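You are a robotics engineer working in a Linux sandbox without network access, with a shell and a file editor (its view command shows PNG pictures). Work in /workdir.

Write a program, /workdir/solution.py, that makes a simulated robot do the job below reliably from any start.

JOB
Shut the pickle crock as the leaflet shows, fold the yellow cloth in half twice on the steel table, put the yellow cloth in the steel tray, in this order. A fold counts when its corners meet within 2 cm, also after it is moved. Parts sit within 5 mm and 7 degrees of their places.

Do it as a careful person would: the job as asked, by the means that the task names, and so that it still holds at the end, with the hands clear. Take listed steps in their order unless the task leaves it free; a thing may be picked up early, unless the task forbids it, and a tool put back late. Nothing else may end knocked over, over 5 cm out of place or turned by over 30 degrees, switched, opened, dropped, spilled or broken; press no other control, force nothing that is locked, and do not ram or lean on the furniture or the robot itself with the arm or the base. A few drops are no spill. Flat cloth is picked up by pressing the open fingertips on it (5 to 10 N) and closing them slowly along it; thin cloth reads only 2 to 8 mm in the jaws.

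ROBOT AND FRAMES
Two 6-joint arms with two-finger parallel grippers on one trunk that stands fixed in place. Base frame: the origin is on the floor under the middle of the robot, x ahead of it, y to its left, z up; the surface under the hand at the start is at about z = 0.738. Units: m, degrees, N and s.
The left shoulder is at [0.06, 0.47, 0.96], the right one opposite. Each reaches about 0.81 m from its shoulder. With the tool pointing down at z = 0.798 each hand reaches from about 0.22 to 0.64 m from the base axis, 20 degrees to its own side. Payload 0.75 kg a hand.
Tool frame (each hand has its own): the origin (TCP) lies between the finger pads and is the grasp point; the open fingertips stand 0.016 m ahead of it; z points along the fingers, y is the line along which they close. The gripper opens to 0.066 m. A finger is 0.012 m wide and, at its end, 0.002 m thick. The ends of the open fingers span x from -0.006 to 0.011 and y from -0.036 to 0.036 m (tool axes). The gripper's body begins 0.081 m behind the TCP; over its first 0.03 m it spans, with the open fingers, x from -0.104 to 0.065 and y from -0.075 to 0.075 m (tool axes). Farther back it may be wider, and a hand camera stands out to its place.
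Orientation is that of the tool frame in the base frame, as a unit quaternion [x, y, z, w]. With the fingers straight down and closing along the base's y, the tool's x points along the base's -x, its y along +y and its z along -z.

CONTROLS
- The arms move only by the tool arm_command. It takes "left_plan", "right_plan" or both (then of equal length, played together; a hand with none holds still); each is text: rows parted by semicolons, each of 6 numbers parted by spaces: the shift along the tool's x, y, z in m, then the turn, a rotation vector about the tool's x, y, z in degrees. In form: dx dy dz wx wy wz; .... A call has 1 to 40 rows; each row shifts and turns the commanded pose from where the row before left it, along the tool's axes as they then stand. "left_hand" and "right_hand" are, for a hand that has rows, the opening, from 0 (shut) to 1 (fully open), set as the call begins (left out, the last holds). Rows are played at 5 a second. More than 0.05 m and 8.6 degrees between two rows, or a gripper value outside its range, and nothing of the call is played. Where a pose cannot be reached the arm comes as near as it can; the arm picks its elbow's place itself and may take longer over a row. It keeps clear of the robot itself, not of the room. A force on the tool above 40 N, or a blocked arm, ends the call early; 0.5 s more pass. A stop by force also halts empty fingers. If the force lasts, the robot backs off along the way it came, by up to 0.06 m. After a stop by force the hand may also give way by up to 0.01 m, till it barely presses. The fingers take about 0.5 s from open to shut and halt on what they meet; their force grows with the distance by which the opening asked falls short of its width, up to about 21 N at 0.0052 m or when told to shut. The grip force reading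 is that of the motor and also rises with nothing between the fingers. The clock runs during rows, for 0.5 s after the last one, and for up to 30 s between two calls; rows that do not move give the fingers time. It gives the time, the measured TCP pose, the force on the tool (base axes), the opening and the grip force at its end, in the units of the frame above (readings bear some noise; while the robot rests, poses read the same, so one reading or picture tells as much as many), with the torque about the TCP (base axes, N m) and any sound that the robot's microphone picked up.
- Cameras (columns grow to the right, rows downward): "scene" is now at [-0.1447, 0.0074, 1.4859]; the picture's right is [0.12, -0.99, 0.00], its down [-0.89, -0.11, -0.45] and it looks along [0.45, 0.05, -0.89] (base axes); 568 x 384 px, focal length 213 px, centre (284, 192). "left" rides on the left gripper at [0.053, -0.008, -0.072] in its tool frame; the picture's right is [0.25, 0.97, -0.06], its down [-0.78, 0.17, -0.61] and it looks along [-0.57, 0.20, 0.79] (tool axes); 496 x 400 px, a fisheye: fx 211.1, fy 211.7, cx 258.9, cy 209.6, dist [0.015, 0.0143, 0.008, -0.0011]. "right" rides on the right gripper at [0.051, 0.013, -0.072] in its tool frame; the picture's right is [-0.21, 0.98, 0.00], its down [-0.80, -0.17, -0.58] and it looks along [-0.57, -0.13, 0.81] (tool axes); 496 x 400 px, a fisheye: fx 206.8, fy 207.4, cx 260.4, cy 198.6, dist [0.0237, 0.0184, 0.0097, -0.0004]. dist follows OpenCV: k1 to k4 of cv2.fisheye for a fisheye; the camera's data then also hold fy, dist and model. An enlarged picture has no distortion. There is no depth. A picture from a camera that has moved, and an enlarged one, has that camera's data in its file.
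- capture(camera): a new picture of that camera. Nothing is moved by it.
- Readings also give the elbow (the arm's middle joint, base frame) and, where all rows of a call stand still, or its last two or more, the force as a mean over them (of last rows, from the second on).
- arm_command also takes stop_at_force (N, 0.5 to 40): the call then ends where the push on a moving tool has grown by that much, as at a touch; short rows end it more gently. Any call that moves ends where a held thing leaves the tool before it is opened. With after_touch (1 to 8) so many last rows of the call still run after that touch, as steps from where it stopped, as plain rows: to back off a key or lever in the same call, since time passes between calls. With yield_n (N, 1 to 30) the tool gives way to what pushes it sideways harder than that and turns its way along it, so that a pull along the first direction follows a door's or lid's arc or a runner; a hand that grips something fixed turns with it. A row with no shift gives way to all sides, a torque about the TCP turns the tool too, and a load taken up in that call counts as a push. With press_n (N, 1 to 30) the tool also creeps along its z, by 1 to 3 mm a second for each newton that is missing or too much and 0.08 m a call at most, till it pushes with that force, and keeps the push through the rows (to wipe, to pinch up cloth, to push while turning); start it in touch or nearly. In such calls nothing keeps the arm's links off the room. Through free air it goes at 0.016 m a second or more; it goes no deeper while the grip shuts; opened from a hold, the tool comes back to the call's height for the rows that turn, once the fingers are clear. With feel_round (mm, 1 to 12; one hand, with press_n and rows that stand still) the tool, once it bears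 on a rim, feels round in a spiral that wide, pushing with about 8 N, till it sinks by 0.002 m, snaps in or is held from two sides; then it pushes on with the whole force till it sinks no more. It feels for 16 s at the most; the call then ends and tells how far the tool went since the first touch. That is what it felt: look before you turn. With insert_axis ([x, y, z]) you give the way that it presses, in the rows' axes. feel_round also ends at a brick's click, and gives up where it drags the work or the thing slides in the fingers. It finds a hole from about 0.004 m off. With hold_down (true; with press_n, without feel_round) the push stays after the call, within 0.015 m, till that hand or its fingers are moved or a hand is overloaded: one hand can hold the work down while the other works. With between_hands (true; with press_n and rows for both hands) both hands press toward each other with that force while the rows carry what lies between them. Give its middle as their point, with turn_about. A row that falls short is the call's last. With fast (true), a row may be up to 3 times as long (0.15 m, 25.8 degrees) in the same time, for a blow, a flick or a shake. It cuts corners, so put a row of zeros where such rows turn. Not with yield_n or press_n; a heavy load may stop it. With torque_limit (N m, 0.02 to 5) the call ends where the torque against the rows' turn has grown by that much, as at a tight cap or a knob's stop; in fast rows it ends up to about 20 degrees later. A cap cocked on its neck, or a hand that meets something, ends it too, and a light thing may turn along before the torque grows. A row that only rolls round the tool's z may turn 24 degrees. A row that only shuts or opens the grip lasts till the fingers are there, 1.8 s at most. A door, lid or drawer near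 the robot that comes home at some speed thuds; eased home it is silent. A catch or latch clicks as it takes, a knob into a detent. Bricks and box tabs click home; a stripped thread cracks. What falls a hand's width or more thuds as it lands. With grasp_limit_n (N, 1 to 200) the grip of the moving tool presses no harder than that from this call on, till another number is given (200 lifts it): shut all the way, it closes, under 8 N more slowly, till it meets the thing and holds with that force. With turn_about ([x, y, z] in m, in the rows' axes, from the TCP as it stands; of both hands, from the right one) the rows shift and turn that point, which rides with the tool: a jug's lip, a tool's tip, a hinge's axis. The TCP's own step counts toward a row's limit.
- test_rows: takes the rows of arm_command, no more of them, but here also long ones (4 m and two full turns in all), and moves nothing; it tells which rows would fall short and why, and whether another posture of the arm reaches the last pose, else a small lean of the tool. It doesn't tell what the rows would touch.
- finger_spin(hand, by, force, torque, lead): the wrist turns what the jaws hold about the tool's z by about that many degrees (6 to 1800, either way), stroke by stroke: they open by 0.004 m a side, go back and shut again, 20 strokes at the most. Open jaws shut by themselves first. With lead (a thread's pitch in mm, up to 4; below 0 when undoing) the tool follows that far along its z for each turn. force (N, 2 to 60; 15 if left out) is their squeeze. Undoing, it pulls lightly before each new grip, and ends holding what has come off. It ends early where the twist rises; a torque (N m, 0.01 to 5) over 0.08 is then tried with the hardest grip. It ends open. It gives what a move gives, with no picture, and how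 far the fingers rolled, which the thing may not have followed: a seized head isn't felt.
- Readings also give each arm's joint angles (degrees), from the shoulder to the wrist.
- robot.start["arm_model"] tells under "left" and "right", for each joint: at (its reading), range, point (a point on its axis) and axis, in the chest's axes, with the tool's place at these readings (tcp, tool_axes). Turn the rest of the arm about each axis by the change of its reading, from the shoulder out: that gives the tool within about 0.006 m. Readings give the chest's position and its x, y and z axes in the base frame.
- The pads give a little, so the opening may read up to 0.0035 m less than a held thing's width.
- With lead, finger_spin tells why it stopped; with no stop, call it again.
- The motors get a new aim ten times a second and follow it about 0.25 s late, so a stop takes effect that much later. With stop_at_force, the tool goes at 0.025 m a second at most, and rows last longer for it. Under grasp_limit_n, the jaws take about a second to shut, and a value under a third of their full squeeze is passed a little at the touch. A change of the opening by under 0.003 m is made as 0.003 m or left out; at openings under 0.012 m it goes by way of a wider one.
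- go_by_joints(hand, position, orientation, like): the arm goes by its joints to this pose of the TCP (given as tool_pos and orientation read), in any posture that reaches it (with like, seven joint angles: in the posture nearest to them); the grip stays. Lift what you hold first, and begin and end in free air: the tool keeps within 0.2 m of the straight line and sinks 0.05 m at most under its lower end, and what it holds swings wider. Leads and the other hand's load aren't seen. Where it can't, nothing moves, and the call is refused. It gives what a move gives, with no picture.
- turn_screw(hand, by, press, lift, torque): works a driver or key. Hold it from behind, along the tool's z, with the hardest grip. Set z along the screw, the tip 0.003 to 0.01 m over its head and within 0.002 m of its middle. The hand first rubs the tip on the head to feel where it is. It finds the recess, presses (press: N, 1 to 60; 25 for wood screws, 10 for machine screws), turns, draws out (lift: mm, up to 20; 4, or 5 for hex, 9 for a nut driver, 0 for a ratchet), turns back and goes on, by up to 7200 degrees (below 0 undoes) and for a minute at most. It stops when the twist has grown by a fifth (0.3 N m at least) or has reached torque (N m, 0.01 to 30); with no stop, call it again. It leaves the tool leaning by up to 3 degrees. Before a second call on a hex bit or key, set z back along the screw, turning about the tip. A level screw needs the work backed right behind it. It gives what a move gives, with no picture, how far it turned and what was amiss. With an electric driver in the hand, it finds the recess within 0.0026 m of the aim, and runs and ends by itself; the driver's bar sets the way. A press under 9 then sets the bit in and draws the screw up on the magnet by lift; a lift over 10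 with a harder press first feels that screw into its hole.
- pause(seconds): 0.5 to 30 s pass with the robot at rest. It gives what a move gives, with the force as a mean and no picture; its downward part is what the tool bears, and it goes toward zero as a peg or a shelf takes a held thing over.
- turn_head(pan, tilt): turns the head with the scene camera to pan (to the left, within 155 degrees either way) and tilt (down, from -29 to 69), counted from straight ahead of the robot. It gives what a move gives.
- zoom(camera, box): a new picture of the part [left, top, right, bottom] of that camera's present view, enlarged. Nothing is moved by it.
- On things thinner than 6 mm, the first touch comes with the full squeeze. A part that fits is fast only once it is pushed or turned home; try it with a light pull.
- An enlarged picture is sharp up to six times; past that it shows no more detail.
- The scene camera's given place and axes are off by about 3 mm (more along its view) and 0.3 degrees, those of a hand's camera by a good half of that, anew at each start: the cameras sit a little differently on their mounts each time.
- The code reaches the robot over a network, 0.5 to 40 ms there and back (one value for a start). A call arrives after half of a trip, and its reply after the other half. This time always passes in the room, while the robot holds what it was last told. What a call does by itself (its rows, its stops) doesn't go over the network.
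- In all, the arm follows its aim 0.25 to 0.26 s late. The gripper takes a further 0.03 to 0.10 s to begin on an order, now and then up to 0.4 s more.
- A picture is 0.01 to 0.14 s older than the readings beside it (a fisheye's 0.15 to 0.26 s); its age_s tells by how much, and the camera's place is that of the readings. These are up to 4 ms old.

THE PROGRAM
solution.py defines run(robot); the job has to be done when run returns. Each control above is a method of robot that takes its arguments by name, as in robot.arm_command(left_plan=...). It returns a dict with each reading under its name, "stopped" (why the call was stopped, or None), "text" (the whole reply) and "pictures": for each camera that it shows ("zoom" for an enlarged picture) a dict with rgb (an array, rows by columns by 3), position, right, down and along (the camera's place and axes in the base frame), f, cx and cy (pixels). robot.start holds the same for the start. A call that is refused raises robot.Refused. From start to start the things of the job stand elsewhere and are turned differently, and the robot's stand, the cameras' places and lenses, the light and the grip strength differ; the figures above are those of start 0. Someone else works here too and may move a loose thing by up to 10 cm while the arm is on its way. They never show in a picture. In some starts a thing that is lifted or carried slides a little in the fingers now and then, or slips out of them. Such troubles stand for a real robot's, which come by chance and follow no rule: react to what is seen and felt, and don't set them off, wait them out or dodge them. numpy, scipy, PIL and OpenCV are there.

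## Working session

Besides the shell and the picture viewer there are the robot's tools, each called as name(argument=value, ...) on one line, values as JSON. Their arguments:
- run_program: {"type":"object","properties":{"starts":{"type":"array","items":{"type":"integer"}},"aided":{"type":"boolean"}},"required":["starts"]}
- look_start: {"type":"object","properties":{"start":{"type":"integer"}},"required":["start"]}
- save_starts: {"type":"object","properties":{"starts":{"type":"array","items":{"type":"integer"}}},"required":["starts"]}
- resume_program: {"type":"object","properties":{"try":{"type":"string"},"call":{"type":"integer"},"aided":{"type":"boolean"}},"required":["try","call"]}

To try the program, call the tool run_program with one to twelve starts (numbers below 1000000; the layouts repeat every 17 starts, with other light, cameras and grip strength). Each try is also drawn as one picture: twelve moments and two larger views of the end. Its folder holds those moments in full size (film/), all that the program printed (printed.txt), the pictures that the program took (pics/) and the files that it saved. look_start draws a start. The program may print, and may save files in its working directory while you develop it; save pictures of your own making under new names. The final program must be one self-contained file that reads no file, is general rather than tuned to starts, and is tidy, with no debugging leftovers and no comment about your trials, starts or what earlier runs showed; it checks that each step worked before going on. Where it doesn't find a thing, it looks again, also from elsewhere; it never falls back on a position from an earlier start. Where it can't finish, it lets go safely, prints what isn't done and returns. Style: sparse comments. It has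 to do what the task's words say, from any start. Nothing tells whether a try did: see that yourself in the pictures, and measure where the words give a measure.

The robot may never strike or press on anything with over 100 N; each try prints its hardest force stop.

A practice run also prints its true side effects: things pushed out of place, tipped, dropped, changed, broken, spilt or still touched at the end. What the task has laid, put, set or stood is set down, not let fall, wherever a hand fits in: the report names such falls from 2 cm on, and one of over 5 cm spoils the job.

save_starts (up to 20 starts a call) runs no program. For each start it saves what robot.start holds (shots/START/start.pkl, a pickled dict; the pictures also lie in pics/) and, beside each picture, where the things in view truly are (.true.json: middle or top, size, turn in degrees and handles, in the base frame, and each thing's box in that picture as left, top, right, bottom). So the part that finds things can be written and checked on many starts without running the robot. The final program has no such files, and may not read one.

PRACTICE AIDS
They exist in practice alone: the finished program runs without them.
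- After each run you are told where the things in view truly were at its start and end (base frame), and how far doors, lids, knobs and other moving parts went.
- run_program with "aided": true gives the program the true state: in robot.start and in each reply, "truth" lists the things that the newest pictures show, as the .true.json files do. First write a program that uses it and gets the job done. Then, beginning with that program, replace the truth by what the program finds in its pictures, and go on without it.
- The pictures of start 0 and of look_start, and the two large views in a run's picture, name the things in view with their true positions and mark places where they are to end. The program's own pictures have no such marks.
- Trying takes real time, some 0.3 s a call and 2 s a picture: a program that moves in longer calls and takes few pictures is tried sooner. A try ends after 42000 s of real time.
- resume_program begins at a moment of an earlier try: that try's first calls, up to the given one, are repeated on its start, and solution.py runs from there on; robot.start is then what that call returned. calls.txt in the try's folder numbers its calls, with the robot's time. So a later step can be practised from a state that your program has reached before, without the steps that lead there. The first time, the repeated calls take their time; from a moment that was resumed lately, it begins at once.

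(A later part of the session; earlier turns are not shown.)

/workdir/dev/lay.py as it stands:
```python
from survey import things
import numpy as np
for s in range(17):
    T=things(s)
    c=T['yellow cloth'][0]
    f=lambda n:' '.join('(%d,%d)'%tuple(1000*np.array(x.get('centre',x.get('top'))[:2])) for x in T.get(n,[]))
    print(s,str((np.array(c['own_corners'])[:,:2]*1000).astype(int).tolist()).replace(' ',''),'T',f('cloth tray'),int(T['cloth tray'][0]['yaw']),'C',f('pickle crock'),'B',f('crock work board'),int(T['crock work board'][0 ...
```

```bash
cd /workdir/dev; cat m_vision.py; cat m_scene.py; cat x.py
```

```text
# ---------------------------------------------------------------- pictures

LEAST_STEP = {"light": 0.04, "line": 0.03, "warm": 0.07, "yellow": 0.1, "stone": 0.15}


class View:
    """A picture, its camera, and the maps in which edges are sought."""

    def __init__(self, picture, distance=0.25):
        self.rgb = picture["rgb"]
        self.given = (np.array(picture["position"], float),
                      Rot.from_matrix(np.transpose([picture[k] for k in ("right", "down", "along")])))
        self.pos, self.axes = self.given[0], self.given[1].as_matrix()
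        self.focal = np.array([picture["f"], picture.get("fy", picture["f"])])
        self.centre = np.array([picture["cx"], picture["cy"]]) - 0.5
        self.fisheye = picture.get("dist") if picture.get("model") == "fisheye" else None
        self.size = np.array(self.rgb.shape[1::-1])
        self.scale = picture["f"] / distance
        soft = cv2.GaussianBlur(self.rgb.astype(np.float32), (0, 0), 0.8)
        red, green, blue = np.moveaxis(soft, 2, 0)
        self.dark = (soft.max(2) < 0.27 * np.percentile(soft.max(2), 90)).astype(np.float32)
        self.light = np.log(soft.mean(2) + 15)
        self.warm = 2 * (red - blue) / (red + blue + 30)
        self.yellow = 2 * (np.minimum(red, green) - blue) / (green + blue + 30)
        self.ruddy = (red - green) / np.maximum(red - blue, 10)

    @cached_property
    def stone(self):
        """About 1 where the picture is speckled, 0 on plain faces, steps and thin lines."""
        def disc(width):
            return cv2.getStructuringElement(cv2.MORPH_ELLIPSE, (2 * round(width * self.scale / 2) + 3,) * 2)

        grain = disc(0.0035)
        speckle = cv2.morphologyEx(self.light, cv2.MORPH_CLOSE, grain) - cv2.morphologyEx(self.light, cv2.MORPH_OPEN, grain)
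        speckle = cv2.morphologyEx(cv2.morphologyEx(speckle, cv2.MORPH_CLOSE, grain), cv2.MORPH_OPEN, disc(0.007))
        return cv2.GaussianBlur(np.clip(speckle / 0.25 - 0.4, 0, 1), (0, 0), 1.0)

    def correct(self, about, twist):
        turn = Rot.from_rotvec(twist[3:])
        self.pos, self.axes = about + twist[:3] + turn.apply(self.given[0] - about), (turn * self.given[1]).as_matrix()

    def lens(self, angle):
        return angle * (1 + sum(k * angle ** (2 * i + 2) for i, k in enumerate(self.fisheye)))

    def pixel(self, points):
        q = (np.asarray(points) - self.pos) @ self.axes
        if self.fisheye is None:
            return q[..., :2] / np.maximum(q[..., 2:], 1e-4) * self.focal + self.centre
        angle = np.arctan2(length(q[..., :2]), q[..., 2])[..., None]
        return unit(q[..., :2]) * self.lens(np.minimum(angle, 1.6)) * self.focal + self.centre

    def ray(self, pixels):
        m = (np.asarray(pixels, float) - self.centre) / self.focal
        return unit(np.concatenate([m, np.ones_like(m[..., :1])], -1)) @ self.axes.T

    def point(self, pixels, z):
        d = self.ray(pixels)
        return self.pos + d * (z - self.pos[2]) / np.minimum(d[..., 2:], -1e-3)

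    def shows(self, pixels, margin=3):
        return np.all((pixels > margin) & (pixels < self.size - 1 - margin), axis=-1)


class Eyes:
    """Takes pictures of places given in the base frame."""

    def __init__(self, robot, body):
        self.robot = robot
        self.scene = View(robot.start["pictures"]["scene"])
        self.riding = {}
        for arm in body.arms:
            view = self.riding[arm] = View(robot.start["pictures"][arm.name])
            view.pos, view.axes = arm.rot.inv().apply(view.pos - arm.pos), arm.rot.inv().as_matrix() @ view.axes

    def capture(self, camera):
        return View(self.robot.capture(camera=camera)["pictures"][camera])

    def turn_head(self, pan, tilt):
        self.robot.turn_head(pan=pan, tilt=tilt)
        self.robot.pause(seconds=0.5)
        self.scene = self.capture("scene")

    def zoom(self, point, half_width, arm=None):
        """An enlarged picture from the scene camera, or from that arm's."""
        camera = self.riding[arm] if arm else self.scene
        point = arm.rot.inv().apply(point - arm.pos) if arm else point
        distance = length(point - camera.pos) if arm else (point - camera.pos) @ camera.axes[:, 2]
        half = np.minimum(camera.focal * half_width / distance * [1, 1 if arm else 0.676], camera.size / 2)
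        middle = np.clip(camera.pixel(point), half, camera.size - half)
        reply = self.robot.zoom(camera=arm.name if arm else "scene", box=[int(v) for v in (*middle - half, *middle + half)])
        view = View(reply["pictures"]["zoom"], distance)
        if arm:
            view.correct(arm.reading[0], arm.error_basis(*arm.reading) @ arm.errors)
        return view


def sample(image, pixels):
    return ndi.map_coordinates(image, [pixels[..., 1], pixels[..., 0]], order=1, mode="nearest")


def polygon_edge(corners, count=30):
    """Points and tangents along a polygon that runs counter-clockwise."""
    sides = np.roll(corners, -1, 0) - corners
    share = np.linspace(0.06, 0.94, count)[None, :, None]
    return (corners[:, None] + share * sides[:, None]).reshape(-1, 3), np.repeat(unit(sides), count, 0)


def round_edge(view, foot, axis, profile, hole=False, count=60):
    """The outline of a turned shape, or of a bore, given as circles of (radius, height)."""
    angle = np.linspace(0, 2 * np.pi, count, endpoint=False)[:, None]
    first = unit(np.cross([0, 1, 0], axis))
    out = np.cos(angle) * first + np.sin(angle) * np.cross(axis, first)
    (radii, heights), eye, sign = np.transpose(profile), view.pos - foot, -1 if hole else 1
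    best = (sign * (radii - (out @ eye)[:, None]) / (eye @ axis - heights)).argmax(1)
    return foot + radii[best, None] * out + heights[best, None] * axis, sign * np.cross(axis, out)


def edge_normals(view, points, tangents):
    at = view.pixel(points)
    along = unit(view.pixel(points + 1e-4 * tangents) - at)
    return at, along[..., ::-1] * [-1, 1]


def find_edges(view, points, tangents, kind, reach):
    """For each model point the strongest fall of a map across the edge: pixels, normals, validity."""
    at, normal = edge_normals(view, points, tangents)
    steps = np.arange(-reach - 1, reach + 2.0)
    line = at[:, None] + steps[None, :, None] * normal[:, None]
    profile = sample(getattr(view, "light" if kind == "line" else kind), line)
    fall = profile[:, :-2] - profile[:, 2:]
    fall = abs(fall) if kind == "line" else fall
    best = fall.argmax(1)
    good = (best > 0) & (best < 2 * reach)
    best = np.clip(best, 1, 2 * reach - 1)
    a, b, c = (fall[np.arange(len(best)), best + k] for k in (-1, 0, 1))
    hit = at + (best - reach + np.clip(0.5 * (a - c) / (a - 2 * b + c - 1e-9), -1, 1))[:, None] * normal
    good &= (b > LEAST_STEP[kind]) & view.shows(hit) & (sample(view.dark, hit + 4 * normal) < 0.5)
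    return hit, normal, good


def edge_misses(view, points, found):
    hit, normal, good = found
    return ((view.pixel(points) - hit) * normal).sum(1)[good]


def robust(miss, scale):
    return np.sign(miss) * np.sqrt(np.log1p((miss / scale) ** 2))


def fit_edges(views, model, guess, spread, reaches=(10, 6, 3, 3), start=None):
    """Fits model(x, view) -> [(points, tangents, map)]; returns x and the share of points that agree."""
    guess, spread = np.array(guess, float), np.array(spread, float)
    x = guess if start is None else start
    for reach in reaches:
        found = [[find_edges(v, *edge, reach) for edge in model(x, v)] for v in views]

        def misses(x):
            return np.concatenate([edge_misses(v, edge[0], f) for v, fs in zip(views, found)
                                   for edge, f in zip(model(x, v), fs)])

        scaled = least_squares(lambda s: np.r_[robust(misses(guess + s * spread), reach / 4), s],
                               (x - guess) / spread, max_nfev=10).x
        x = guess + scaled * spread
    return x, np.sum(abs(misses(x)) < reach / 2) / sum(len(f[2]) for fs in found for f in fs)


def find_rectangle(view, centre, span, size, signed, avoid):
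    """The best place and yaw for a level rectangle's outline near `centre`."""
    cell, best = 0.003, (-np.inf, None, None)
    half = np.round(np.array(size[:2]) / cell / 2).astype(int)
    light = ndi.grey_closing(view.light, 9) if signed else view.light
    for yaw in np.radians(np.arange(-45, 45.1, 1.5)):
        points = grid(centre, yaw, *span, cell)
        pixels = view.pixel(points)
        top = sample(light, pixels)
        plain = view.shows(pixels) & (sample(avoid, pixels) < 0.5)
        score = 0
        for axis in (0, 1):
            slope = np.gradient(top, axis=axis) * plain
            for side in (-1, 1):
                edge = np.clip(-side * slope, -0.03, 0.03) if signed else np.minimum(abs(slope), 0.08)
                edge = ndi.uniform_filter1d(edge, int(1.8 * half[1 - axis]), 1 - axis, mode="constant")
                edge = ndi.shift(edge, -side * half[axis] * np.eye(2)[axis], order=0)
                score = score + np.sqrt(np.maximum(ndi.maximum_filter1d(edge, 3, axis) + 0.3 * edge, 0))
        at = np.unravel_index(score.argmax(), score.shape)
        if score[at] > best[0]:
            best = (score[at], points[at], yaw)
    return best[1:]


# ---------------------------------------------------------------- the table

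BOARD = (0.33, 0.21, 0.008)
TRAY = (0.275, 0.21, 0.022)
WORK_AREA = np.array([0.5, 0.0, 0.74])
HEAD_POSES = ((0, 52), (10, 47), (-10, 58))
CALIBRATION_POSES = (((0.35, 0.19, 1.02), -0.6, 0.0), ((0.34, 0.14, 0.93), -0.7, 0.0), ((0.47, 0.17, 0.92), -1.0, 0.4),
                     ((0.53, 0.21, 0.94), -1.6, 0.0), ((0.34, 0.33, 0.95), -0.5, 0.0))


class Bench:
    """The robot at the table. Places are in the frame of the scene camera, to which both hands are calibrated."""

    def __init__(self, robot):
        self.body = Body(robot)
        self.eyes = Eyes(robot, self.body)

    def park(self, arms=None):
        """Takes the hands up and out of the scene camera's view."""
        self.body.move({arm: [(at_height(arm.pos - 0.03 * unit(level(arm.pos - arm.shoulder)), max(arm.pos[2], 0.92)), arm.rot),
                              (np.array([0.32, 0.58 * arm.side, 1.03]), DOWN)] for arm in arms or self.body.arms},
                       speed=0.22, rest=1)

    def survey(self):
        for pan, tilt in HEAD_POSES:
            try:
                self.park()
                self.eyes.turn_head(pan, tilt)
                wide = self.eyes.zoom(WORK_AREA, 0.68)
                self.learn_colours(wide)
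                self.find_board(wide)
                self.calibrate([(*polygon_edge(box_corners(self.board, self.board_yaw, BOARD)), "light"),
                                self.cloth_edge(self.eyes.zoom(self.cloth_rim(wide).mean(0), 0.3))])
                return
            except Setback as setback:
                trouble = setback
        raise trouble

    def learn_colours(self, wide):
        pixels = wide.pixel(grid(WORK_AREA, 0, 0.25, 0.5, 0.01))
        self.bare_warm, self.bare_yellow = (np.percentile(sample(image, pixels), 33) for image in (wide.warm, wide.yellow))

    def coloured(self, view):
        return ndi.maximum_filter((view.warm > self.bare_warm + 0.3).astype(np.float32), 5)

    def find_board(self, wide):
        """The work board's size in the picture gives the table's height."""
        centre, yaw = find_rectangle(wide, WORK_AREA + BOARD[2] * UP, (0.45, 0.7), BOARD, True, self.coloured(wide))
        x, share = fit_edges([self.eyes.zoom(centre - [0.015, 0, 0], 0.29)],
                             lambda x, view: [(*polygon_edge(box_corners(x[:3], x[3], BOARD)), "light")],
                             [*centre, yaw], [0.02, 0.02, 0.01, 0.1])
        self.board, self.board_yaw, self.table = x[:3], x[3], x[2] - BOARD[2]
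        self.near_edge = self.board[0] + self.board[1] * np.tan(self.board_yaw) - BOARD[0] / 2 - 0.037
        if share < 0.4 or abs(self.table - WORK_AREA[2]) > 0.025:
            raise Setback("the work board is not in sight")

    def off_board(self, points):
        """How far these points lie outside the board's outline."""
        across = (points - self.board) @ Rot.from_euler("z", self.board_yaw).as_matrix()
        return (abs(across) - np.divide(BOARD, 2))[..., :2].max(-1)

    def find_tray(self):
        rim = self.table + TRAY[2]
        wide = self.eyes.zoom(WORK_AREA, 0.68)
        centre, yaw = find_rectangle(wide, np.array([0.5, -np.sign(self.board[1]) * 0.3, rim]), (0.4, 0.4), TRAY, False,
                                     self.coloured(wide))
        x, share = fit_edges([self.eyes.zoom(centre, 0.23)],
                             lambda x, view: [(*polygon_edge(box_corners(at_height(x, rim), x[2], TRAY)), "line")],
                             [*centre[:2], yaw], [0.03, 0.03, 0.1], (6, 4, 4))
        if share < 0.3:
            raise Setback("the steel tray is not in sight")
        return at_height(x, self.table), x[2]

    def cloth_mask(self, view):
        alike = (view.yellow > self.bare_yellow + 0.27) & (view.ruddy < 0.47) & (view.dark < 0.5)
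        labels, count = ndi.label(ndi.binary_opening(alike, iterations=2))
        if not count:
            raise Setback("no yellow cloth is in sight")
        core = labels == 1 + np.bincount(labels.ravel(), (0.47 - view.ruddy).ravel())[1:].argmax()
        return ndi.binary_fill_holes(ndi.binary_dilation(core, iterations=3, mask=alike))

    def cloth_rim(self, view, height=0.002):
        contours = cv2.findContours(self.cloth_mask(view).astype(np.uint8), cv2.RETR_EXTERNAL, cv2.CHAIN_APPROX_NONE)[0]
        return view.point(max(contours, key=len)[:, 0], self.table + height)

    def cloth_edge(self, view):
        points = ndi.gaussian_filter1d(self.cloth_rim(view), 1.5, axis=0, mode="wrap")
        tangents = unit(np.roll(points, -3, 0) - np.roll(points, 3, 0))
        hit, _, good = find_edges(view, points, tangents, "yellow", 3)
        return view.point(hit, points[0, 2])[good][::10], tangents[good][::10], "yellow"

    def calibrate(self, edges):
        """Finds each arm's errors from how its camera sees edges that the scene camera has placed."""
        arms, views = self.body.arms, []
        for pos, yaw, lean in CALIBRATION_POSES:
            self.body.move({arm: [(np.multiply(pos, [1, arm.side, 1]), attitude(yaw * arm.side, lean))] for arm in arms},
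                           speed=0.22, rest=2, opening=FULL_OPENING)
            for arm in arms:
                view = self.eyes.capture(arm.name)
                view.arm, view.tool, view.basis = arm, arm.reading[0], arm.error_basis(*arm.reading)
                views.append(view)

        # The unknowns: fourteen for each arm, three for the scene camera's shift.
        mixing = {arm: np.zeros((17, 31)) for arm in arms}
        for k, arm in enumerate(arms):
            mixing[arm][:14, 14 * k:14 * k + 14] = arm.likely_errors()
            mixing[arm][14:, 28:] = 0.007 * np.eye(3)

        def model(x, view):
            view.correct(view.tool, view.basis @ mixing[view.arm] @ x)
            return edges

        def contrast(view, twist):
            view.correct(view.tool, twist)
            total = 0
            for points, tangents, kind in edges:
                at, normal = edge_normals(view, points, tangents)
                fall = sample(getattr(view, kind), at - 5 * normal) - sample(getattr(view, kind), at + 5 * normal)
                total += np.clip(fall, 0, 0.3)[(sample(view.dark, at + 5 * normal) < 0.5) & view.shows(at)].sum()
            return total

        x = np.zeros(31)
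        twists = [np.r_[0, 0, 0, turn] for turn in product(np.radians(np.arange(-6, 6.1, 1.5)), repeat=3)]
        for first, second in zip(views[:2], views[2:4]):
            twist = max(twists, key=lambda t: contrast(first, t) + contrast(second, t))
            x[:28] += np.linalg.pinv(first.basis @ mixing[first.arm][:, :28]) @ twist
        for count, reaches in ((4, (12, 8, 5)), (len(views), (12, 8, 5, 3))):
            x, share = fit_edges(views[:count], model, np.zeros(31), np.ones(31), reaches, start=x)
        dbg('calib', round(share, 2), x[28:] * 7, round(length(x), 1))
        if share < 0.25:
            raise Setback("the cameras do not agree on the table")
        for arm in arms:
            arm.errors = mixing[arm] @ x
            arm.pos, arm.rot = arm.corrected(*arm.reading)

import traceback
class X:
    def __init__(s,robot):
        _G['x']=s;s.sid=_sid(robot);s.var=s.sid//17;s.r=_Rec(robot);s.B=Bench(s.r);s.b=s.B.body;s.B.survey();s.z=s.B.table;s.c=Cloth(s.B)
        s.off=s.B.board-s.r.T['crock work board']['centre']-[0,0,.004]
    def corners(s): return np.array(s.r.T['yellow cloth']['own_corners'])+s.off
    def look(s):
        s.B.eyes.zoom(np.array(s.r.T['yellow cloth']['centre'])+[0,0,.02],.3);return s.corners()
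    def miss(s,tag,pairs):
        C=s.corners();dbg(tag,*[((C[i]-C[j])[:2]*1000).round().astype(int) for i,j in pairs],(C[:,2]*1000-s.z*1000).astype(int),s.r.T['yellow cloth']['lies_open'])
def spy(tag,*a):
    x=_G['x'];W=np.array([q.width*1000 for q in x.b.arms]);C=x.look()
    if tag=='corners': dbg(tag,*[I(c-C[np.argmin(length(C-c)+3*(C[:,2]-x.z))])[:2] for c in a[0]])
    else: dbg(tag,'T',I(tips_of(x.b.left)-[0,0,x.z]),*I(C-[0,0,x.z]),W,*a)
def run(robot):
    try: main(X(robot))
    except Exception as e: dbg(" < ".join(f"{f.name}:{f.lineno}" for f in traceback.extract_tb(e.__traceback__)[::-1]),repr(e)[:150])
def I(v): return (np.array(v)*1000).round().astype(int)

def _true(name,near):
    x=_G['x'];c=[t for t in x.r.last.get('truth') or [] if t['name']==name] or [x.r.T[name]]
    return min(c,key=lambda t:length(t['centre']+x.off-near))
def spy_thing(tag,th,share,*a):
    t=_true(th.shape.name,th.foot);dbg(tag,th.shape.name[-4:],I(th.at(th.shape.height/2)-t['centre']-_G['x'].off),'tilt',np.degrees(th.axis[:2]),t['tilt'],round(share,2),*a)
def spy_grasp(th,e): dbg('grasp',I(e))
def spy_over(h,e):
    x=_G['x'];a=x.b.left;x.B.eyes.capture('left');t=_true(h.shape.name,a.pos);c=_true('pickle crock',a.pos)
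    dbg('over',I(e),'true',I(np.subtract(t['centre'],c['centre'])-[0,0,.0495+h.shape.height/2]),t['tilt'])
```

```bash
cd /workdir/dev; cat m_shapes.py; cat m_crock.py
```

```text
# ---------------------------------------------------------------- the crock's parts

@dataclass(frozen=True)
class Shape:
    """A turned thing. Each of its edges is (circles of radius and height, map, is a bore)."""
    name: str
    radius: float
    height: float
    likeness: float
    edges: tuple
    grip_width: float = 0.0
    grip_height: float = 0.0


DISC = Shape("wooden disc", 0.0385, 0.041, 0.68, ((((0.0385, 0.0055), (0.0385, 0.001)), "warm", False),), 0.0146, 0.03)
RING = Shape("stone ring", 0.024, 0.017, 0.3,
             ((((0.024, 0.0085), (0.024, 0.0155), (0.024, 0.0015), (0.0225, 0.017)), "stone", False),), 0.0464, 0.0145)
LID = Shape("crock lid", 0.048, 0.041, 0.72, ((((0.048, 0.011), (0.048, 0.0065)), "warm", False),), 0.0246, 0.034)
CROCK = Shape("pickle crock", 0.055, 0.099, 0.35, ((((0.047, 0.097), (0.0516, 0.072), (0.054, 0.058)), "warm", False),
                                                   (((0.0402, 0.0955), (0.0402, 0.098)), "warm", True)))
SHUT_CROCK = Shape("shut crock", 0.055, 0.133, 0.3,
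                   ((((0.048, 0.103), (0.0516, 0.072), (0.054, 0.056)), "warm", False),))


@dataclass
class Thing:
    shape: Shape
    foot: np.ndarray
    axis: np.ndarray

    def at(self, height):
        return self.foot + height * self.axis

    @property
    def tilt(self):
        return length(self.axis[:2])


def spot(view, shape, centre, span, bare):
    """Places around `centre` where the picture looks like the shape, the likeliest first."""
    (((radius, height), *_), kind, _), cell = shape.edges[0], 0.002
    points = grid(centre + height * UP, 0, *np.add(span, 0.06), cell)
    pixels = view.pixel(points)
    image = view.stone if kind == "stone" else np.clip((view.warm - bare - 0.15) / 0.2, 0, 1)
    top = sample(image, pixels) * view.shows(pixels)
    out = length(grid(np.zeros(3), 0, 0.07, 0.07, cell)[1:, 1:]) - radius

    def band(low, high):
        kernel = (out > low) & (out < high)
        return cv2.filter2D(top, -1, kernel / kernel.sum())

    core, rim, around = band(-1, -0.01), band(-0.007, -0.001), band(0.003, 0.01)
    score = np.minimum(rim - around, rim - band(-0.018, -0.009) if shape is CROCK else 2 * core - 1 if kind == "warm" else core)
    peaks = (score == ndi.maximum_filter(score, 21)) & (score > shape.likeness)
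    return list(points[peaks][np.argsort(-score[peaks])] - height * UP)


def fit_thing(view, guess, spread, reach):
    """Fits the outline; `spread` bounds shift, rise and tilt, `reach` is how far off the edges may be."""
    def placed(x):
        return Thing(guess.shape, x[:3], Rot.from_rotvec([*x[3:], 0]).apply(guess.axis))

    def model(x, _):
        thing = placed(x)
        return [(*round_edge(view, thing.foot, thing.axis, profile, bore), kind) for profile, kind, bore in guess.shape.edges]

    reaches = [max(round(share * reach * view.scale), 4) for share in (1, 0.5, 0.25, 0.15)]
    x, share = fit_edges([view], model, [*guess.foot, 0, 0], np.repeat(spread, [2, 1, 2]), reaches)
    return placed(x), share


# ---------------------------------------------------------------- shutting the crock

PAD = np.array([0.002, 0.0, 0.008])
UPRIGHT_REACH = 0.56
MOST_LEAN_IN_CROCK = 0.3
FINGER_DEPTH = 0.006
SEATS = ((DISC, -0.045), (RING, -0.039), (RING, -0.022), (LID, -0.007))


class Crock:
    """Puts the parts in as the leaflet shows. `held` is the part in the hand, in the tool's frame."""

    def __init__(self, bench):
        self.bench, self.body, self.eyes = bench, bench.body, bench.eyes
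        self.arm = self.body.left if bench.board[1] > 0 else self.body.right
        self.clear_height = bench.board[2] + 0.18
        self.places = {shape: [] for shape in (CROCK, DISC, RING, LID)}
        self.held = self.home = None
        self.seated = []

    def lean_for(self, point):
        return np.arcsin(np.clip((length(level(point - self.arm.shoulder)) - UPRIGHT_REACH) / HAND_LENGTH, 0, 0.53))

    def above(self, point, z):
        pos, rot = at_height(point, z), attitude(self.arm.bearing(point), self.lean_for(point))
        return self.arm.within_reach(pos, rot), rot

    def travel(self, pos, rot, **options):
        """Goes over everything on the table to a pose."""
        arm = self.arm
        path = [(arm.within_reach(at_height(p, max(p[2], self.clear_height)), r), r) for p, r in ((arm.pos, arm.rot), (pos, rot))]
        self.body.move({arm: path + [(pos, rot)]}, 0.12 if self.held else 0.2, rest=2, **options)

    def views(self):
        self.bench.park([self.arm])
        yield self.eyes.zoom(self.bench.board + [0.03, 0, 0], 0.3)
        for ahead in (0.25, 0.05, -0.12):
            point = self.bench.board + [ahead, 0, 0]
            self.travel(*self.above(point, self.clear_height + 0.05))
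            yield self.eyes.zoom(point, 0.24, self.arm)

    def find(self, wanted):
        """Notes where all things lie, from one viewpoint after another until the wanted one shows."""
        for view in self.views():
            for shape in self.places:
                found = spot(view, shape, self.bench.board + [0.05, 0, 0], (0.3, 0.22), self.bench.bare_warm)
                for crock in self.places[CROCK] if shape is not CROCK else ():
                    mouth = crock + CROCK.height * UP
                    found = [p for p in found if length(view.point(view.pixel(p + 0.008 * UP), mouth[2]) - mouth) > 0.046]
                if found or shape is not CROCK or shape is wanted:
                    self.places[shape] = found[:2 if shape is RING else 1]
            dbg('find', {k.name[-4:]: [I(p[:2]) for p in v] for k, v in self.places.items()})
            if self.places[wanted] and self.places[CROCK]:
                return min(self.places[wanted], key=lambda p: length(p - self.arm.shoulder))
        raise Setback(f"the {wanted.name} is not in sight")

    def measure(self, shape, place):
        """Fits the thing near `place` in the hand camera's picture."""
        view = self.eyes.zoom(place + shape.edges[0][0][0][1] * UP, shape.radius + 0.045, self.arm)
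        found = spot(view, shape, place, (0.02, 0.02), self.bench.bare_warm)
        if found:
            guess = Thing(shape, min(found, key=lambda p: length(p - place)), UP)
            astride = -0.004 < self.bench.off_board(guess.foot) < shape.radius + 0.002
            thing, share = fit_thing(view, guess, (0.01, 0.003, 0.08 if astride else 0.003), 0.005)
            spy_thing('measure', thing, share)
            if share > 0.3:
                return thing
        raise Setback(f"the {shape.name} is not where it was")

    def gaps(self, pos, rot, skip=None):
        """The room between a hand at this pose and the table, the board and each thing but the one at `skip`."""
        if not (self.arm.reaches(pos, rot) and self.arm.reaches(pos + 0.05 * UP, rot)):
            return np.zeros(1)
        points, bench = pos + rot.apply(HAND_POINTS), self.bench
        gaps = [points[:, 2] - bench.table + 0.006, np.maximum(bench.off_board(points), points[:, 2] - bench.board[2] + 0.008)]
        gaps += [np.maximum(length(level(points - place)) - shape.radius, points[:, 2] - place[2] - shape.height)
                 for shape, places in self.places.items() for place in places
                 if skip is None or length(level(place - skip)) > 0.04]
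        return np.min(gaps, axis=1)

    def plan_grasp(self, thing):
        """The pose that reaches the part with most room, and leans least from what the crock will need."""
        need, best = self.lean_for(self.places[CROCK][0]), (np.inf, None)
        for turn, lean in product(np.radians(np.arange(-135, 136, 15)), need + np.radians(np.arange(-20, 50, 4))):
            rot = swing(UP, thing.axis) * attitude(self.arm.bearing(thing.foot) + turn, lean)
            pos = thing.at(thing.shape.grip_height + 0.002 * abs(lean)) - rot.apply(PAD)
            gaps = self.gaps(pos, rot, thing.foot)
            cost = 0.1 * abs(turn) + abs(lean - need) + 0.3 * (lean < need - 0.01) + 60 * np.maximum(0.018 - gaps, 0)[2:].sum()
            if gaps.min() > 0.005 and cost < best[0]:
                best = cost, (pos, rot), np.degrees([turn, lean]), I(gaps)
        dbg('plan', *best[2:])
        return best[1]

    def pick(self, shape, place):
        arm = self.arm
        self.travel(*self.above(place, self.clear_height - 0.04), opening=FULL_OPENING)
        thing = self.measure(shape, place)
        grasp = self.plan_grasp(thing)
        if not grasp:
            self.make_way(thing)
            raise Setback(f"the hand cannot get at the {shape.name}")
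        pos, rot = grasp
        self.travel(pos + 0.045 * UP, rot)
        first, thing = thing, self.measure(shape, thing.foot)
        if length(level(thing.foot - first.foot)) > 0.012:
            raise Setback(f"the {shape.name} has moved")
        pos = pos + thing.foot - first.foot
        self.body.settle({arm: (pos + 0.004 * UP, rot)})
        self.body.shift({arm: min(pos[2] - arm.pos[2], 0) * UP}, rest=1)
        spy_grasp(thing, arm.pos - pos)
        self.body.grip([arm], shape.grip_width + 0.008, 2)
        self.body.grip([arm], 0, 4)
        self.check_grip(shape)
        self.hold(Thing(shape, thing.foot, first.axis))
        self.body.move({arm: [(pos + 0.05 * UP, rot)]}, 0.06)

    def hold(self, thing):
        back = self.arm.rot.inv()
        self.held = Thing(thing.shape, back.apply(thing.foot - self.arm.pos), back.apply(thing.axis))

    def check_grip(self, shape):
        if abs(self.arm.width - shape.grip_width) > 0.004:
            raise Setback(f"the {shape.name} is not well in the fingers")

    def measure_held(self):
        arm, held = self.arm, self.held
        self.check_grip(held.shape)
        guess = Thing(held.shape, arm.pos + arm.rot.apply(held.foot), arm.rot.apply(held.axis))
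        thing, share = fit_thing(self.eyes.zoom(guess.at(0.008), held.shape.radius + 0.016, arm), guess, (0.004, 0.004, 0.05), 0.008)
        spy_thing('held', thing, share, I(thing.foot - guess.foot), round(arm.width * 1000, 1))
        if share < 0.3:
            raise Setback(f"the {held.shape.name} has shifted in the fingers")
        self.hold(thing)

    def standing(self, foot, turn=0.0):
        """The pose at which the held part stands upright on `foot`, or as nearly as the hand can lean."""
        rot = attitude(self.arm.bearing(foot) + turn)
        lean = swing(rot.apply(self.held.axis), UP).as_rotvec()
        rot = Rot.from_rotvec(unit(lean) * min(length(lean), 0.7)) * rot
        return foot - rot.apply(self.held.foot), rot

    def lower(self, foot, least, most, turn=0.0):
        """Takes the held part down from `foot` until something bears it; tells whether it got `least` far."""
        arm, (pos, rot) = self.arm, self.standing(foot, turn)
        self.body.settle({arm: (pos, rot)}, 0.0012, 6)
        spy_over(self.held, arm.pos - pos)
        free = arm.force
        for _ in range(int(most / 0.003) + 6):
            depth, felt = pos[2] - arm.pos[2], arm.force - free
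            if felt[2] > (3 if depth > least else 9) or depth > most:
                break
            step = np.clip(level(felt) / 4000, -0.001, 0.001) - 0.0025 * UP if felt[2] > 1 else -0.004 * UP
            self.body.shift({arm: step}, 0.02, rest=2)
        dbg('lower', I(arm.pos - pos), I(least), arm.force - free)
        return pos[2] - arm.pos[2] > least

    def release(self, opening=FULL_OPENING):
        arm, self.held = self.arm, None
        self.body.grip([arm], opening, 4)
        out = 0.005 * direction(arm.bearing(arm.pos))
        self.body.move({arm: [(arm.pos + out + up * UP, arm.rot) for up in (0.02, 0.07)]}, 0.06)

    def put_aside(self):
        """Stands the held part on the freest spot of the board."""
        radius = self.held.shape.radius
        spots = grid(self.bench.board, self.bench.board_yaw, 0.155 - radius, 0.1 - radius, 0.015).reshape(-1, 3)
        room = [length(level(spots - place)) - shape.radius - 0.04 * (shape is CROCK)
                for shape, places in self.places.items() for place in places]
        room.append(0.2 - abs(length(level(spots - self.arm.shoulder)) - 0.42))
        for foot, turn in product(spots[np.argsort(-np.min(room, axis=0))], (0, -0.7, 0.7, -1.4, 1.4)):
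            if self.gaps(*self.standing(foot, turn)).min() > 0.007:
                self.travel(*self.standing(foot + 0.04 * UP, turn))
                self.lower(foot + 0.008 * UP, 0.0, 0.02, turn)
                self.release(0.06)
                return foot
        raise Setback("there is no free spot on the board")

    def make_way(self, thing):
        """Draws the crock nearer by its rim, if it bars the way to the thing."""
        arm, place = self.arm, self.places[CROCK][0]
        for way in np.outer((-0.03, -0.05, -0.07), direction(self.bench.board_yaw)):
            self.places[CROCK] = [place + way]
            if self.plan_grasp(thing):
                break
        else:
            return
        self.travel(*self.above(place, self.clear_height))
        rot = attitude(arm.bearing(place), self.lean_for(place))
        crock = self.measure(CROCK, place)
        self.home = crock.foot if self.home is None else self.home
        rim = crock.at(CROCK.height - 0.008) + rot.apply([0, -0.044 * arm.side, 0])
        self.travel(rim + 0.045 * UP, rot, opening=0.026)
        self.body.settle({arm: (rim, rot)})
        self.body.grip([arm], 0, 4)
        if arm.width > 0.004:
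            self.body.move({arm: [(rim + step, rot) for step in (0.045 * UP, way + 0.045 * UP, way + 0.012 * UP)]}, 0.03, rest=2)
        self.release(0.026)

    def see_shut(self, place):
        """Where the crock stands, provided that its mouth shows the lid's colour all over."""
        for view in self.views():
            for guess in (place, *spot(view, SHUT_CROCK, place, (0.06, 0.06), self.bench.bare_warm)):
                crock, share = fit_thing(view, Thing(SHUT_CROCK, guess, UP), (0.02, 0.0002, 0.001), 0.03)
                mouth = view.pixel(grid(crock.at(CROCK.height), 0, 0.03, 0.03, 0.003))
                dbg('shut', I(crock.foot - place), share, np.mean(sample(view.warm, mouth) > self.bench.bare_warm + 0.3))
                if share > 0.6 and np.mean(sample(view.warm, mouth) > self.bench.bare_warm + 0.3) > 0.85:
                    return crock.foot
        raise Setback("the lid is not seen on the crock")

    def push_home(self, place):
        """Slides the crock back to where it stood with both fingertips, low on its side."""
        way = level(self.home - place)
        rot, tips = attitude(heading(way), 0.55), place + 0.028 * UP - 0.052 * unit(way)
        self.travel(tips - 0.03 * unit(way), rot, opening=0.05)
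        self.body.move({self.arm: [(tips + way, rot), (tips - 0.02 * unit(way), rot)]}, 0.03)
        return self.see_shut(self.home)

    def sight_crock(self):
        """Holds the part beside the crock's rim, where the hand camera sees both."""
        place = self.places[CROCK][0]
        out = place - self.arm.shoulder
        beside = self.arm.shoulder + Rot.from_euler("z", 0.11 * self.arm.side / length(level(out))).apply(out)
        self.travel(*self.standing(beside + (CROCK.height + 0.03) * UP))
        self.measure_held()
        crock = self.measure(CROCK, place)
        self.places[CROCK] = [crock.foot]
        return crock

    def insert(self):
        """Lowers the held part into the crock; tells whether it got to the depth where it belongs."""
        shape, rim = self.held.shape, self.sight_crock().at(CROCK.height)
        seat = SEATS[len(self.seated)][1]
        if shape is RING:
            entry, most = level(self.seated[0]) / 2, FINGER_DEPTH + self.held.foot[2]
            least = min(-seat, most) - 0.005
        else:
            entry, most = 0.005 * UP, 0.015 - seat
            least = (0.0035 if shape is LID else 0.0) - seat
        if not self.lower(rim + entry, least, most):
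            return False
        self.check_grip(shape)
        self.seated.append(self.arm.pos + self.arm.rot.apply(self.held.foot) - rim)
        self.release(0.053)
        return True

    def empty_hand(self):
        if self.held and self.arm.width > 0.004:
            self.find(CROCK)
            self.put_aside()
        elif self.arm.width < 0.05:
            self.release()

    def put_in(self, count):
        """Puts in the next part, unless that many are in."""
        self.empty_hand()
        if len(self.seated) >= count:
            return
        shape = SEATS[count - 1][0]
        self.pick(shape, self.find(shape))
        if self.held.tilt > MOST_LEAN_IN_CROCK or not self.arm.reaches(*self.standing(self.places[CROCK][0] + 0.13 * UP)):
            self.find(CROCK)
            self.pick(shape, self.put_aside())
        if not any(self.insert() for _ in range(2)):
            raise Setback(f"the {shape.name} does not go in")

    def shut(self):
        for count in range(1, len(SEATS) + 1):
            persist(lambda: self.put_in(count), 7)
        place = self.see_shut(self.places[CROCK][0])
        for _ in range(3):
            if self.home is not None and length(level(place - self.home)) > 0.036:
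                place = self.push_home(place)
```

```bash
cd /workdir/dev; cat t29.py; echo -------; cat t30.py; echo ------; cat t32.py; echo -----; grep -n "def fold_first" -A48 old/m_cloth_v3.py; cat rec.py; cat dd; python lay.py
```

```text
def I(v): return (np.array(v)*1000).round().astype(int)
def turned(x):
    c,B=x.c,x.B;flat=c.look()
    c.fold_first(flat);strip=c.look(.004);x.miss('FOLD1',[(3,0),(2,1)])
    X=max(B.near_edge+.035,.245)+.198;xm=min(X,.44);strip.centre=strip.centre+(xm-X)*strip.aside
    c.slide(strip,np.array([xm,np.clip(.5*flat.centre[1],-.02,.03),strip.centre[2]]),-np.pi/2-.08-strip.yaw,.095*strip.aside-.04*strip.ahead)
    return c.look(.004,.394)
def main(x):
    c,B,b=x.c,x.B,x.b;turned(x);half=.053;op,gap=.044,.005
    R,back,h={0:(0,1,.012),3:(.45,0,.02),5:(0,0,.012),10:(.45,1,.02),11:(.2,1,.014),12:(.7,0,.025)}[x.sid]
    def pose(arm,mid,yaw,roll=0): return by_tips(mid+half*arm.side*direction(yaw+np.pi/2),Rot.from_rotvec(-roll*direction(yaw+np.pi/2))*attitude(yaw+arm.side*np.pi/2,-.46))
    def go(*st,speed=.08,rest=2,**k): b.move({arm:[pose(arm,*q) for q in st] for arm in b.arms},speed=speed,rest=rest,**k)
    def W(): return np.array([a.width for a in b.arms])*1000
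    for t in range(4):
        C=x.look();u=unit(level(C[0]+C[3]-C[1]-C[2]));v=np.cross(UP,u);yaw=heading(u);A=np.array([u,v,UP]).T
        mid=at_height((C[1]+C[2])/2-.074*v+(op/2-gap)*u,x.z+.002)
        goals={arm:pose(arm,mid,yaw,.04) for arm in b.arms}
        if t==0: c.come_over(goals)
        c.pinch(goals,op,14)
        try: go((mid+.04*UP+.005*u,yaw),speed=.05)
        except Setback: pass
        w=W();D=x.look();dbg('pre',I((C[2]-C[1])@A)[:2],w,'held',I((D[1]-tips_of(b.left))@A),I((D[2]-D[1])@A))
        if w[0]>1 and length(D[2]-D[1])<.015 and 1<w[1]<8: break
        go((mid+.015*UP,yaw));c.let_go(goals,.04)
    def log(tag,hand=False):
        if hand: B.eyes.zoom(tips_of(b.left),.06,b.left)
        E=x.look();dbg(tag,'T',I(tips_of(b.left)-[0,0,x.z]),*I(E[[0,3,2,1]]-[0,0,x.z]),W());return E
    P=lambda a,h,r=0:(np.array([a,0,x.z+h]),0,r)
    xf=max(.52,B.near_edge+.235)
    go(P(xf-.26,.12),P(xf-.255,.19));log('drag')
    go(P(xf-.2,.175));E=log('top')
    e=(E[0]+E[3])/2;m=np.array([e[0]-op+gap,e[1]-.071,x.z])
    go((m+[-.07,0,.09],0,R/2),(m+[0,0,h],0,R));log('over',1)
    for o in (.014,.024,.034,.044): go((m+[-back*o/2,0,h+np.sin(R)*o/4],0,R),opening=o,rest=1)
    log('open',1)
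    go((m+[.035,0,h+np.sin(R)*.011+.003],0,R),speed=.04);log('swept',1)
    c.let_go(goals,.044);p=c.look(.008);x.miss('FOLD2',[(3,0),(2,0),(1,0)])
-------
def main(x):
    c,B,b=x.c,x.B,x.b
    c.fold_first(c.look());strip=c.look(.004);x.miss('FOLD1',[(3,0),(2,1)]);c.turn_strip(strip);strip=c.look(.003)
    half=.053;gap=.004;lean=-.3
    d={0:.022,3:.026,5:.04,10:.022,11:.026,12:.043,6:.022,16:.04}[x.sid];op=d+gap
    def pose(arm,mid,yaw,roll=0): return by_tips(mid+half*arm.side*direction(yaw+np.pi/2),Rot.from_rotvec(-roll*direction(yaw+np.pi/2))*attitude(yaw+arm.side*np.pi/2,lean))
    def go(*st,speed=.08,rest=2,**k): b.move({arm:[pose(arm,*q) for q in st] for arm in b.arms},speed=speed,rest=rest,**k)
    def W(): return np.array([a.width for a in b.arms])*1000
    v=unit(strip.corners[3]-strip.corners[0]);u=np.cross(v,UP);yaw=heading(u);A=np.array([u,v,UP]).T;C=x.corners()
    mid=at_height(strip.corners[3]-(half+.019)*v+(op/2-gap)*u,x.z+.001)
    goals={arm:pose(arm,mid,yaw,.01) for arm in b.arms}
    c.come_over(goals);c.pinch(goals,op,12)
    for a in b.arms: B.eyes.zoom(tips_of(a),.04,a)
    lean=-.46
    go((mid+.04*UP+.005*u,yaw),speed=.05)
    D=x.look();dbg('pre',d,'yaw',round(np.degrees(yaw)),I((C[1]-strip.corners[3])@A)[:2],I((C[2]-strip.corners[3])@A)[:2],W(),'held',I((D[1]-tips_of(b.left))@A),I((D[2]-D[1])@A))
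    def log(tag,hand=False):
        if hand: B.eyes.zoom(tips_of(b.left),.06,b.left)
        E=x.look();dbg(tag,'T',I(tips_of(b.left)-[0,0,x.z]),*I(E[[0,3,2,1]]-[0,0,x.z]));return E
    P=lambda a,h,r=0:(np.array([a,0,x.z+h]),0,r)
    xf=max(.52,B.near_edge+.235)
    go(P(xf-.26,.12),P(xf-.255,.19),P(xf-.2,.175));E=log('top')
    e=(E[0]+E[3])/2;m=np.array([e[0]-d,e[1]-.071,x.z])
    go((m+[-.08,0,.08],0,.1),(m+[0,0,.018],0,.25));log('over',1)
    b.grip(goals,.03);log('open',1)
    go((m+[.02+d/2,0,.018],0,.4),(m+[.02+d/2,0,.05],0,.4),speed=.04);log('swept',1)
    m=m-[.02,0,0];c.press({arm:pose(arm,m,0,.06) for arm in b.arms},.004,6)
    for o in (.018,.03,.042,.054,.066): b.send({a:[(a.aim[0]+[.006,0,0],a.aim[1])]*2 for a in b.arms},left_hand=o/.066,right_hand=o/.066)
    log('iron',1)
    c.let_go(goals,.066);p=c.look(.008);x.miss('FOLD2',[(3,0),(2,0),(1,0)])
------
def main(x):
    k=Crock(x.B);k.shut();x.B.park()
-----
133:    def fold_first(self, flat):
134-        opening = 0.042
135-        for _ in range(4):
136-            tips = {arm: flat.side(arm).mean(0) - 0.05 * arm.side * flat.aside - 0.001 * flat.ahead for arm in self.body.arms}
137-            goals = {arm: by_tips(tip, least_lean(arm, [tip, tip + 0.1 * UP], flat.yaw - arm.side * np.pi / 2))
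138-                     for arm, tip in tips.items()}
139-            self.come_over(goals)
140-            self.pinch(goals, opening, 11)
141-            uneven, seen = self.lopsided(flat, opening)
142-            spy('pinched', uneven * 1000, seen.size * 1000, round(seen.share, 2))
143-            if all(ONE_LAYER[0] < arm.width < ONE_LAYER[1] for arm in goals) and max(abs(uneven)) < 0.011:
144-                self.hang_and_lay(goals, seen.size[0] / 2, -flat.yaw)
145-                self.let_go(goals, 0.03)
146-                return
147-            self.let_go(goals, opening)
148-            flat = self.look()
149-        raise Setback("the cloth could not be pinched evenly")
150-
151-    def slide(self, outline, centre, turn, spread):
152-        """Moves the cloth with a fingertip of each hand, set down at `spread` either side of its middle."""
153-        def pose(arm, share):
154-            spin = Rot.from_euler("z", share * turn)
155-            tip = outline.centre + share * (centre - outline.centre) + spin.apply(arm.side * spread * (1 + 0.02 * share))
156-            lean = Rot.from_rotvec(0.42 * direction(arm.bearing(tip) - np.pi / 2))
157-            return by_tips(tip, lean * spin * attitude(-0.5 * arm.side - turn / 2))
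158-
159-        goals = {arm: pose(arm, 0) for arm in self.body.arms}
160-        self.come_over(goals)
161-        self.press(goals, 0.004, 7)
162-        shares = np.linspace(0, 1, 13)[1:]
163-        self.body.drag({arm: [pose(arm, share) for share in shares] for arm in goals})
164-        dbg('slid', [arm.push for arm in goals])
165-        self.let_go(goals, 0.004)
166-
167-    def fold_second(self, strip, opening=0.056, force=14, bias=0.005, again=0):
168-        middles = {arm: strip.side(arm).mean(0) for arm in self.body.arms}
169-        aside = unit(middles[self.body.left] - middles[self.body.right])
170-        yaw = heading(aside) - np.pi / 2
171-        tips = {arm: strip.centre + 0.058 * arm.side * aside - bias * strip.ahead for arm in self.body.arms}
172-        goals = {arm: by_tips(tip, attitude(yaw - arm.side * np.pi / 2, FULL_LEAN)) for arm, tip in tips.items()}
173-        self.come_over(goals)
174-        self.pinch(goals, opening, force)
175-        if again:
176-            self.body.move({arm: [(pos + 0.012 * UP, rot)] for arm, (pos, rot) in goals.items()}, rest=2)
177-            self.body.grip(goals, again)
178-            self.pinch(goals, again, force)
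179-        for arm in goals: self.eyes.zoom(tips_of(arm), 0.05, arm)
180-        uneven, seen = self.lopsided(strip, opening + again / 2)
181-        spy('pinched', uneven * 1000, seen.size * 1000, round(seen.share, 2), round(np.degrees(yaw), 1))

np.set_printoptions(precision=1,suppress=True,linewidth=220)
class _Rec:
    def __init__(s, robot):
        s._r = robot; s.start = robot.start; s.Refused = robot.Refused; s.n = 0; s.T = {}; _G['r'] = s
        s.f = open('log.pkl', 'wb'); s._dump('start', {}, robot.start)
    def _dump(s, name, kw, r):
        import pickle
        q = dict(r); q['pictures'] = {c: {k: v for k, v in p.items() if k != 'rgb'} for c, p in r.get('pictures', {}).items()}
        pickle.dump((s.n, name, kw, q), s.f); s.f.flush(); s.last = r
        for t in r.get('truth') or []: s.T[t['name']] = t
    def __getattr__(s, name):
        def call(**kw):
            r = getattr(s._r, name)(**kw)
            s.n += 1; s._dump(name, kw, r)
            if r.get('stopped') or 'out of reach' in r.get('text', ''): dbg('STOP', r.get('stopped') or [l for l in r['text'].split('\n') if 'reach' in l])
            return r
        return call
_G = {}
_DBG = open('dbg.txt', 'w')
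def dbg(*a):
    print(_G['r'].n, *a, file=_DBG, flush=True)
r=$(printf %03d $1); shift; for s in "$@"; do echo "== $s"; cat /workdir/runs/${r}_*start$s/dbg.txt | sed 's/np.float64//g' | grep -v "${EX:-calib}"; done
0 [[290,163],[270,-233],[568,-244],[584,153]] T (464,-397) -103 C (525,335) B (423,291) -89 D (398,345) R (528,217) (599,233) L (320,242)
1 [[306,135],[509,-113],[602,-261],[603,138]] T (442,-417) -91 C (549,316) B (446,274) -90 D (422,330) R (445,195) (554,188) L (342,228)
2 [[287,134],[271,-264],[393,-135],[582,124]] T (421,-400) -85 C (533,304) B (429,266) -92 D (351,365) R (422,167) (685,168) L (323,223)
3 [[351,224],[387,-171],[683,-141],[644,254]] T (548,-275) -81 C (553,429) B (454,379) -85 D (399,475) R (506,306) (570,290) L (355,323)
4 [[394,175],[422,-221],[719,-196],[687,200]] T (581,-352) -100 C (576,382) B (478,330) -85 D (449,383) R (465,249) (652,248) L (379,274)
5 [[312,130],[324,-267],[622,-254],[606,143]] T (458,-400) -92 C (526,334) B (426,285) -86 D (353,369) R (469,216) (568,213) L (326,231)
6 [[380,129],[412,-267],[709,-239],[676,150]] T (577,-367) -89 C (566,339) B (468,287) -84 D (354,387) R (524,215) (597,224) L (369,231)
7 [[332,136],[366,-259],[663,-231],[626,165]] T (502,-391) -77 C (555,336) B (456,285) -85 D (340,374) R (484,213) (572,192) L (357,229)
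8 [[352,189],[342,-207],[640,-211],[647,186]] T (502,-330) -88 C (586,376) B (483,334) -90 D (459,389) R (471,257) (642,259) L (379,287)
9 [[296,83],[258,-312],[555,-337],[590,59]] T (423,-456) -94 C (552,239) B (446,207) -95 D (426,297) R (441,129) (627,124) L (338,170)
10 [[281,248],[319,-146],[615,-114],[574,281]] T (457,-294) -89 C (508,462) B (411,408) -83 D (352,491) R (457,341) (591,335) L (313,350)
11 [[315,163],[285,-232],[582,-251],[609,146]] T (466,-378) -105 C  B (477,297) -94 D (419,402) R (464,201) (698,210) L (370,258)
12 [[313,261],[285,-135],[582,-153],[607,244]] T (449,-284) -106 C (600,421) B (493,390) -96 D (475,447) R (501,300) (732,301) L (385,355)
13 [[250,122],[263,-275],[561,-261],[544,136]] T (453,-405) -96 C (495,321) B (394,275) -88 D (327,364) R (470,175) (600,150) L (292,224)
14 [[251,197],[220,-198],[517,-218],[545,178]] T (372,-345) -84 C (527,359) B (422,323) -93 D (376,424) R (636,227) (467,240) L (315,282)
15 [[240,195],[259,-201],[556,-184],[535,213]] T (423,-313) -85 C (506,396) B (404,350) -88 D (378,405) R (437,264) (518,269) L (302,300)
16 [[376,194],[355,-202],[653,-215],[670,183]] T (503,-324) -89 C (627,373) B (523,333) -91 D (464,429) R (560,260) (733,344) L (418,288)
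```

View /workdir/start0/pics/000_scene.png

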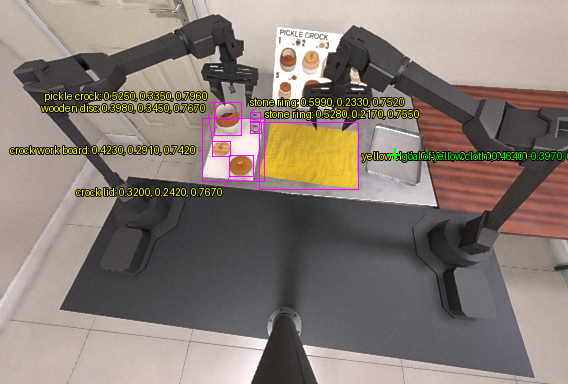

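```bash
cd /workdir; ls runs | awk -F_ '{print $1}' | uniq | tr '\n' ' '; ls runs | tail -30; cat start0/pics/000_scene.true.json 2>/dev/null | head -60; ls start0/pics shots/0 shots/0/pics
```

```text
002 003 007 008 009 010 011 012 013 014 015 016 017 018 019 020 021 022 023 024 025 026 027 028 029 030 031 032 033 034 035 036 037 038 039 040 041 042 043 044 045 046 047 048 041_start0
041_start10
041_start12
041_start3
041_start5
041_start6
042_start0
042_start10
042_start12
042_start3
042_start5
042_start6
043_start0
043_start5
044_start0
044_start5
045_start0
045_start12
045_start16
045_start6
046_start0
046_start12
046_start16
046_start6
047_start11
047_start16
047_start2
048_start11
048_start33
048_start9
shots/0:
pics
start.pkl

shots/0/pics:
000_left.json
000_left.png
000_left.true.json
000_right.json
000_right.png
000_right.true.json
000_scene.json
000_scene.png
000_scene.true.json

start0/pics:
000_left.json
000_left.png
000_right.json
000_right.png
000_scene.json
000_scene.png
```

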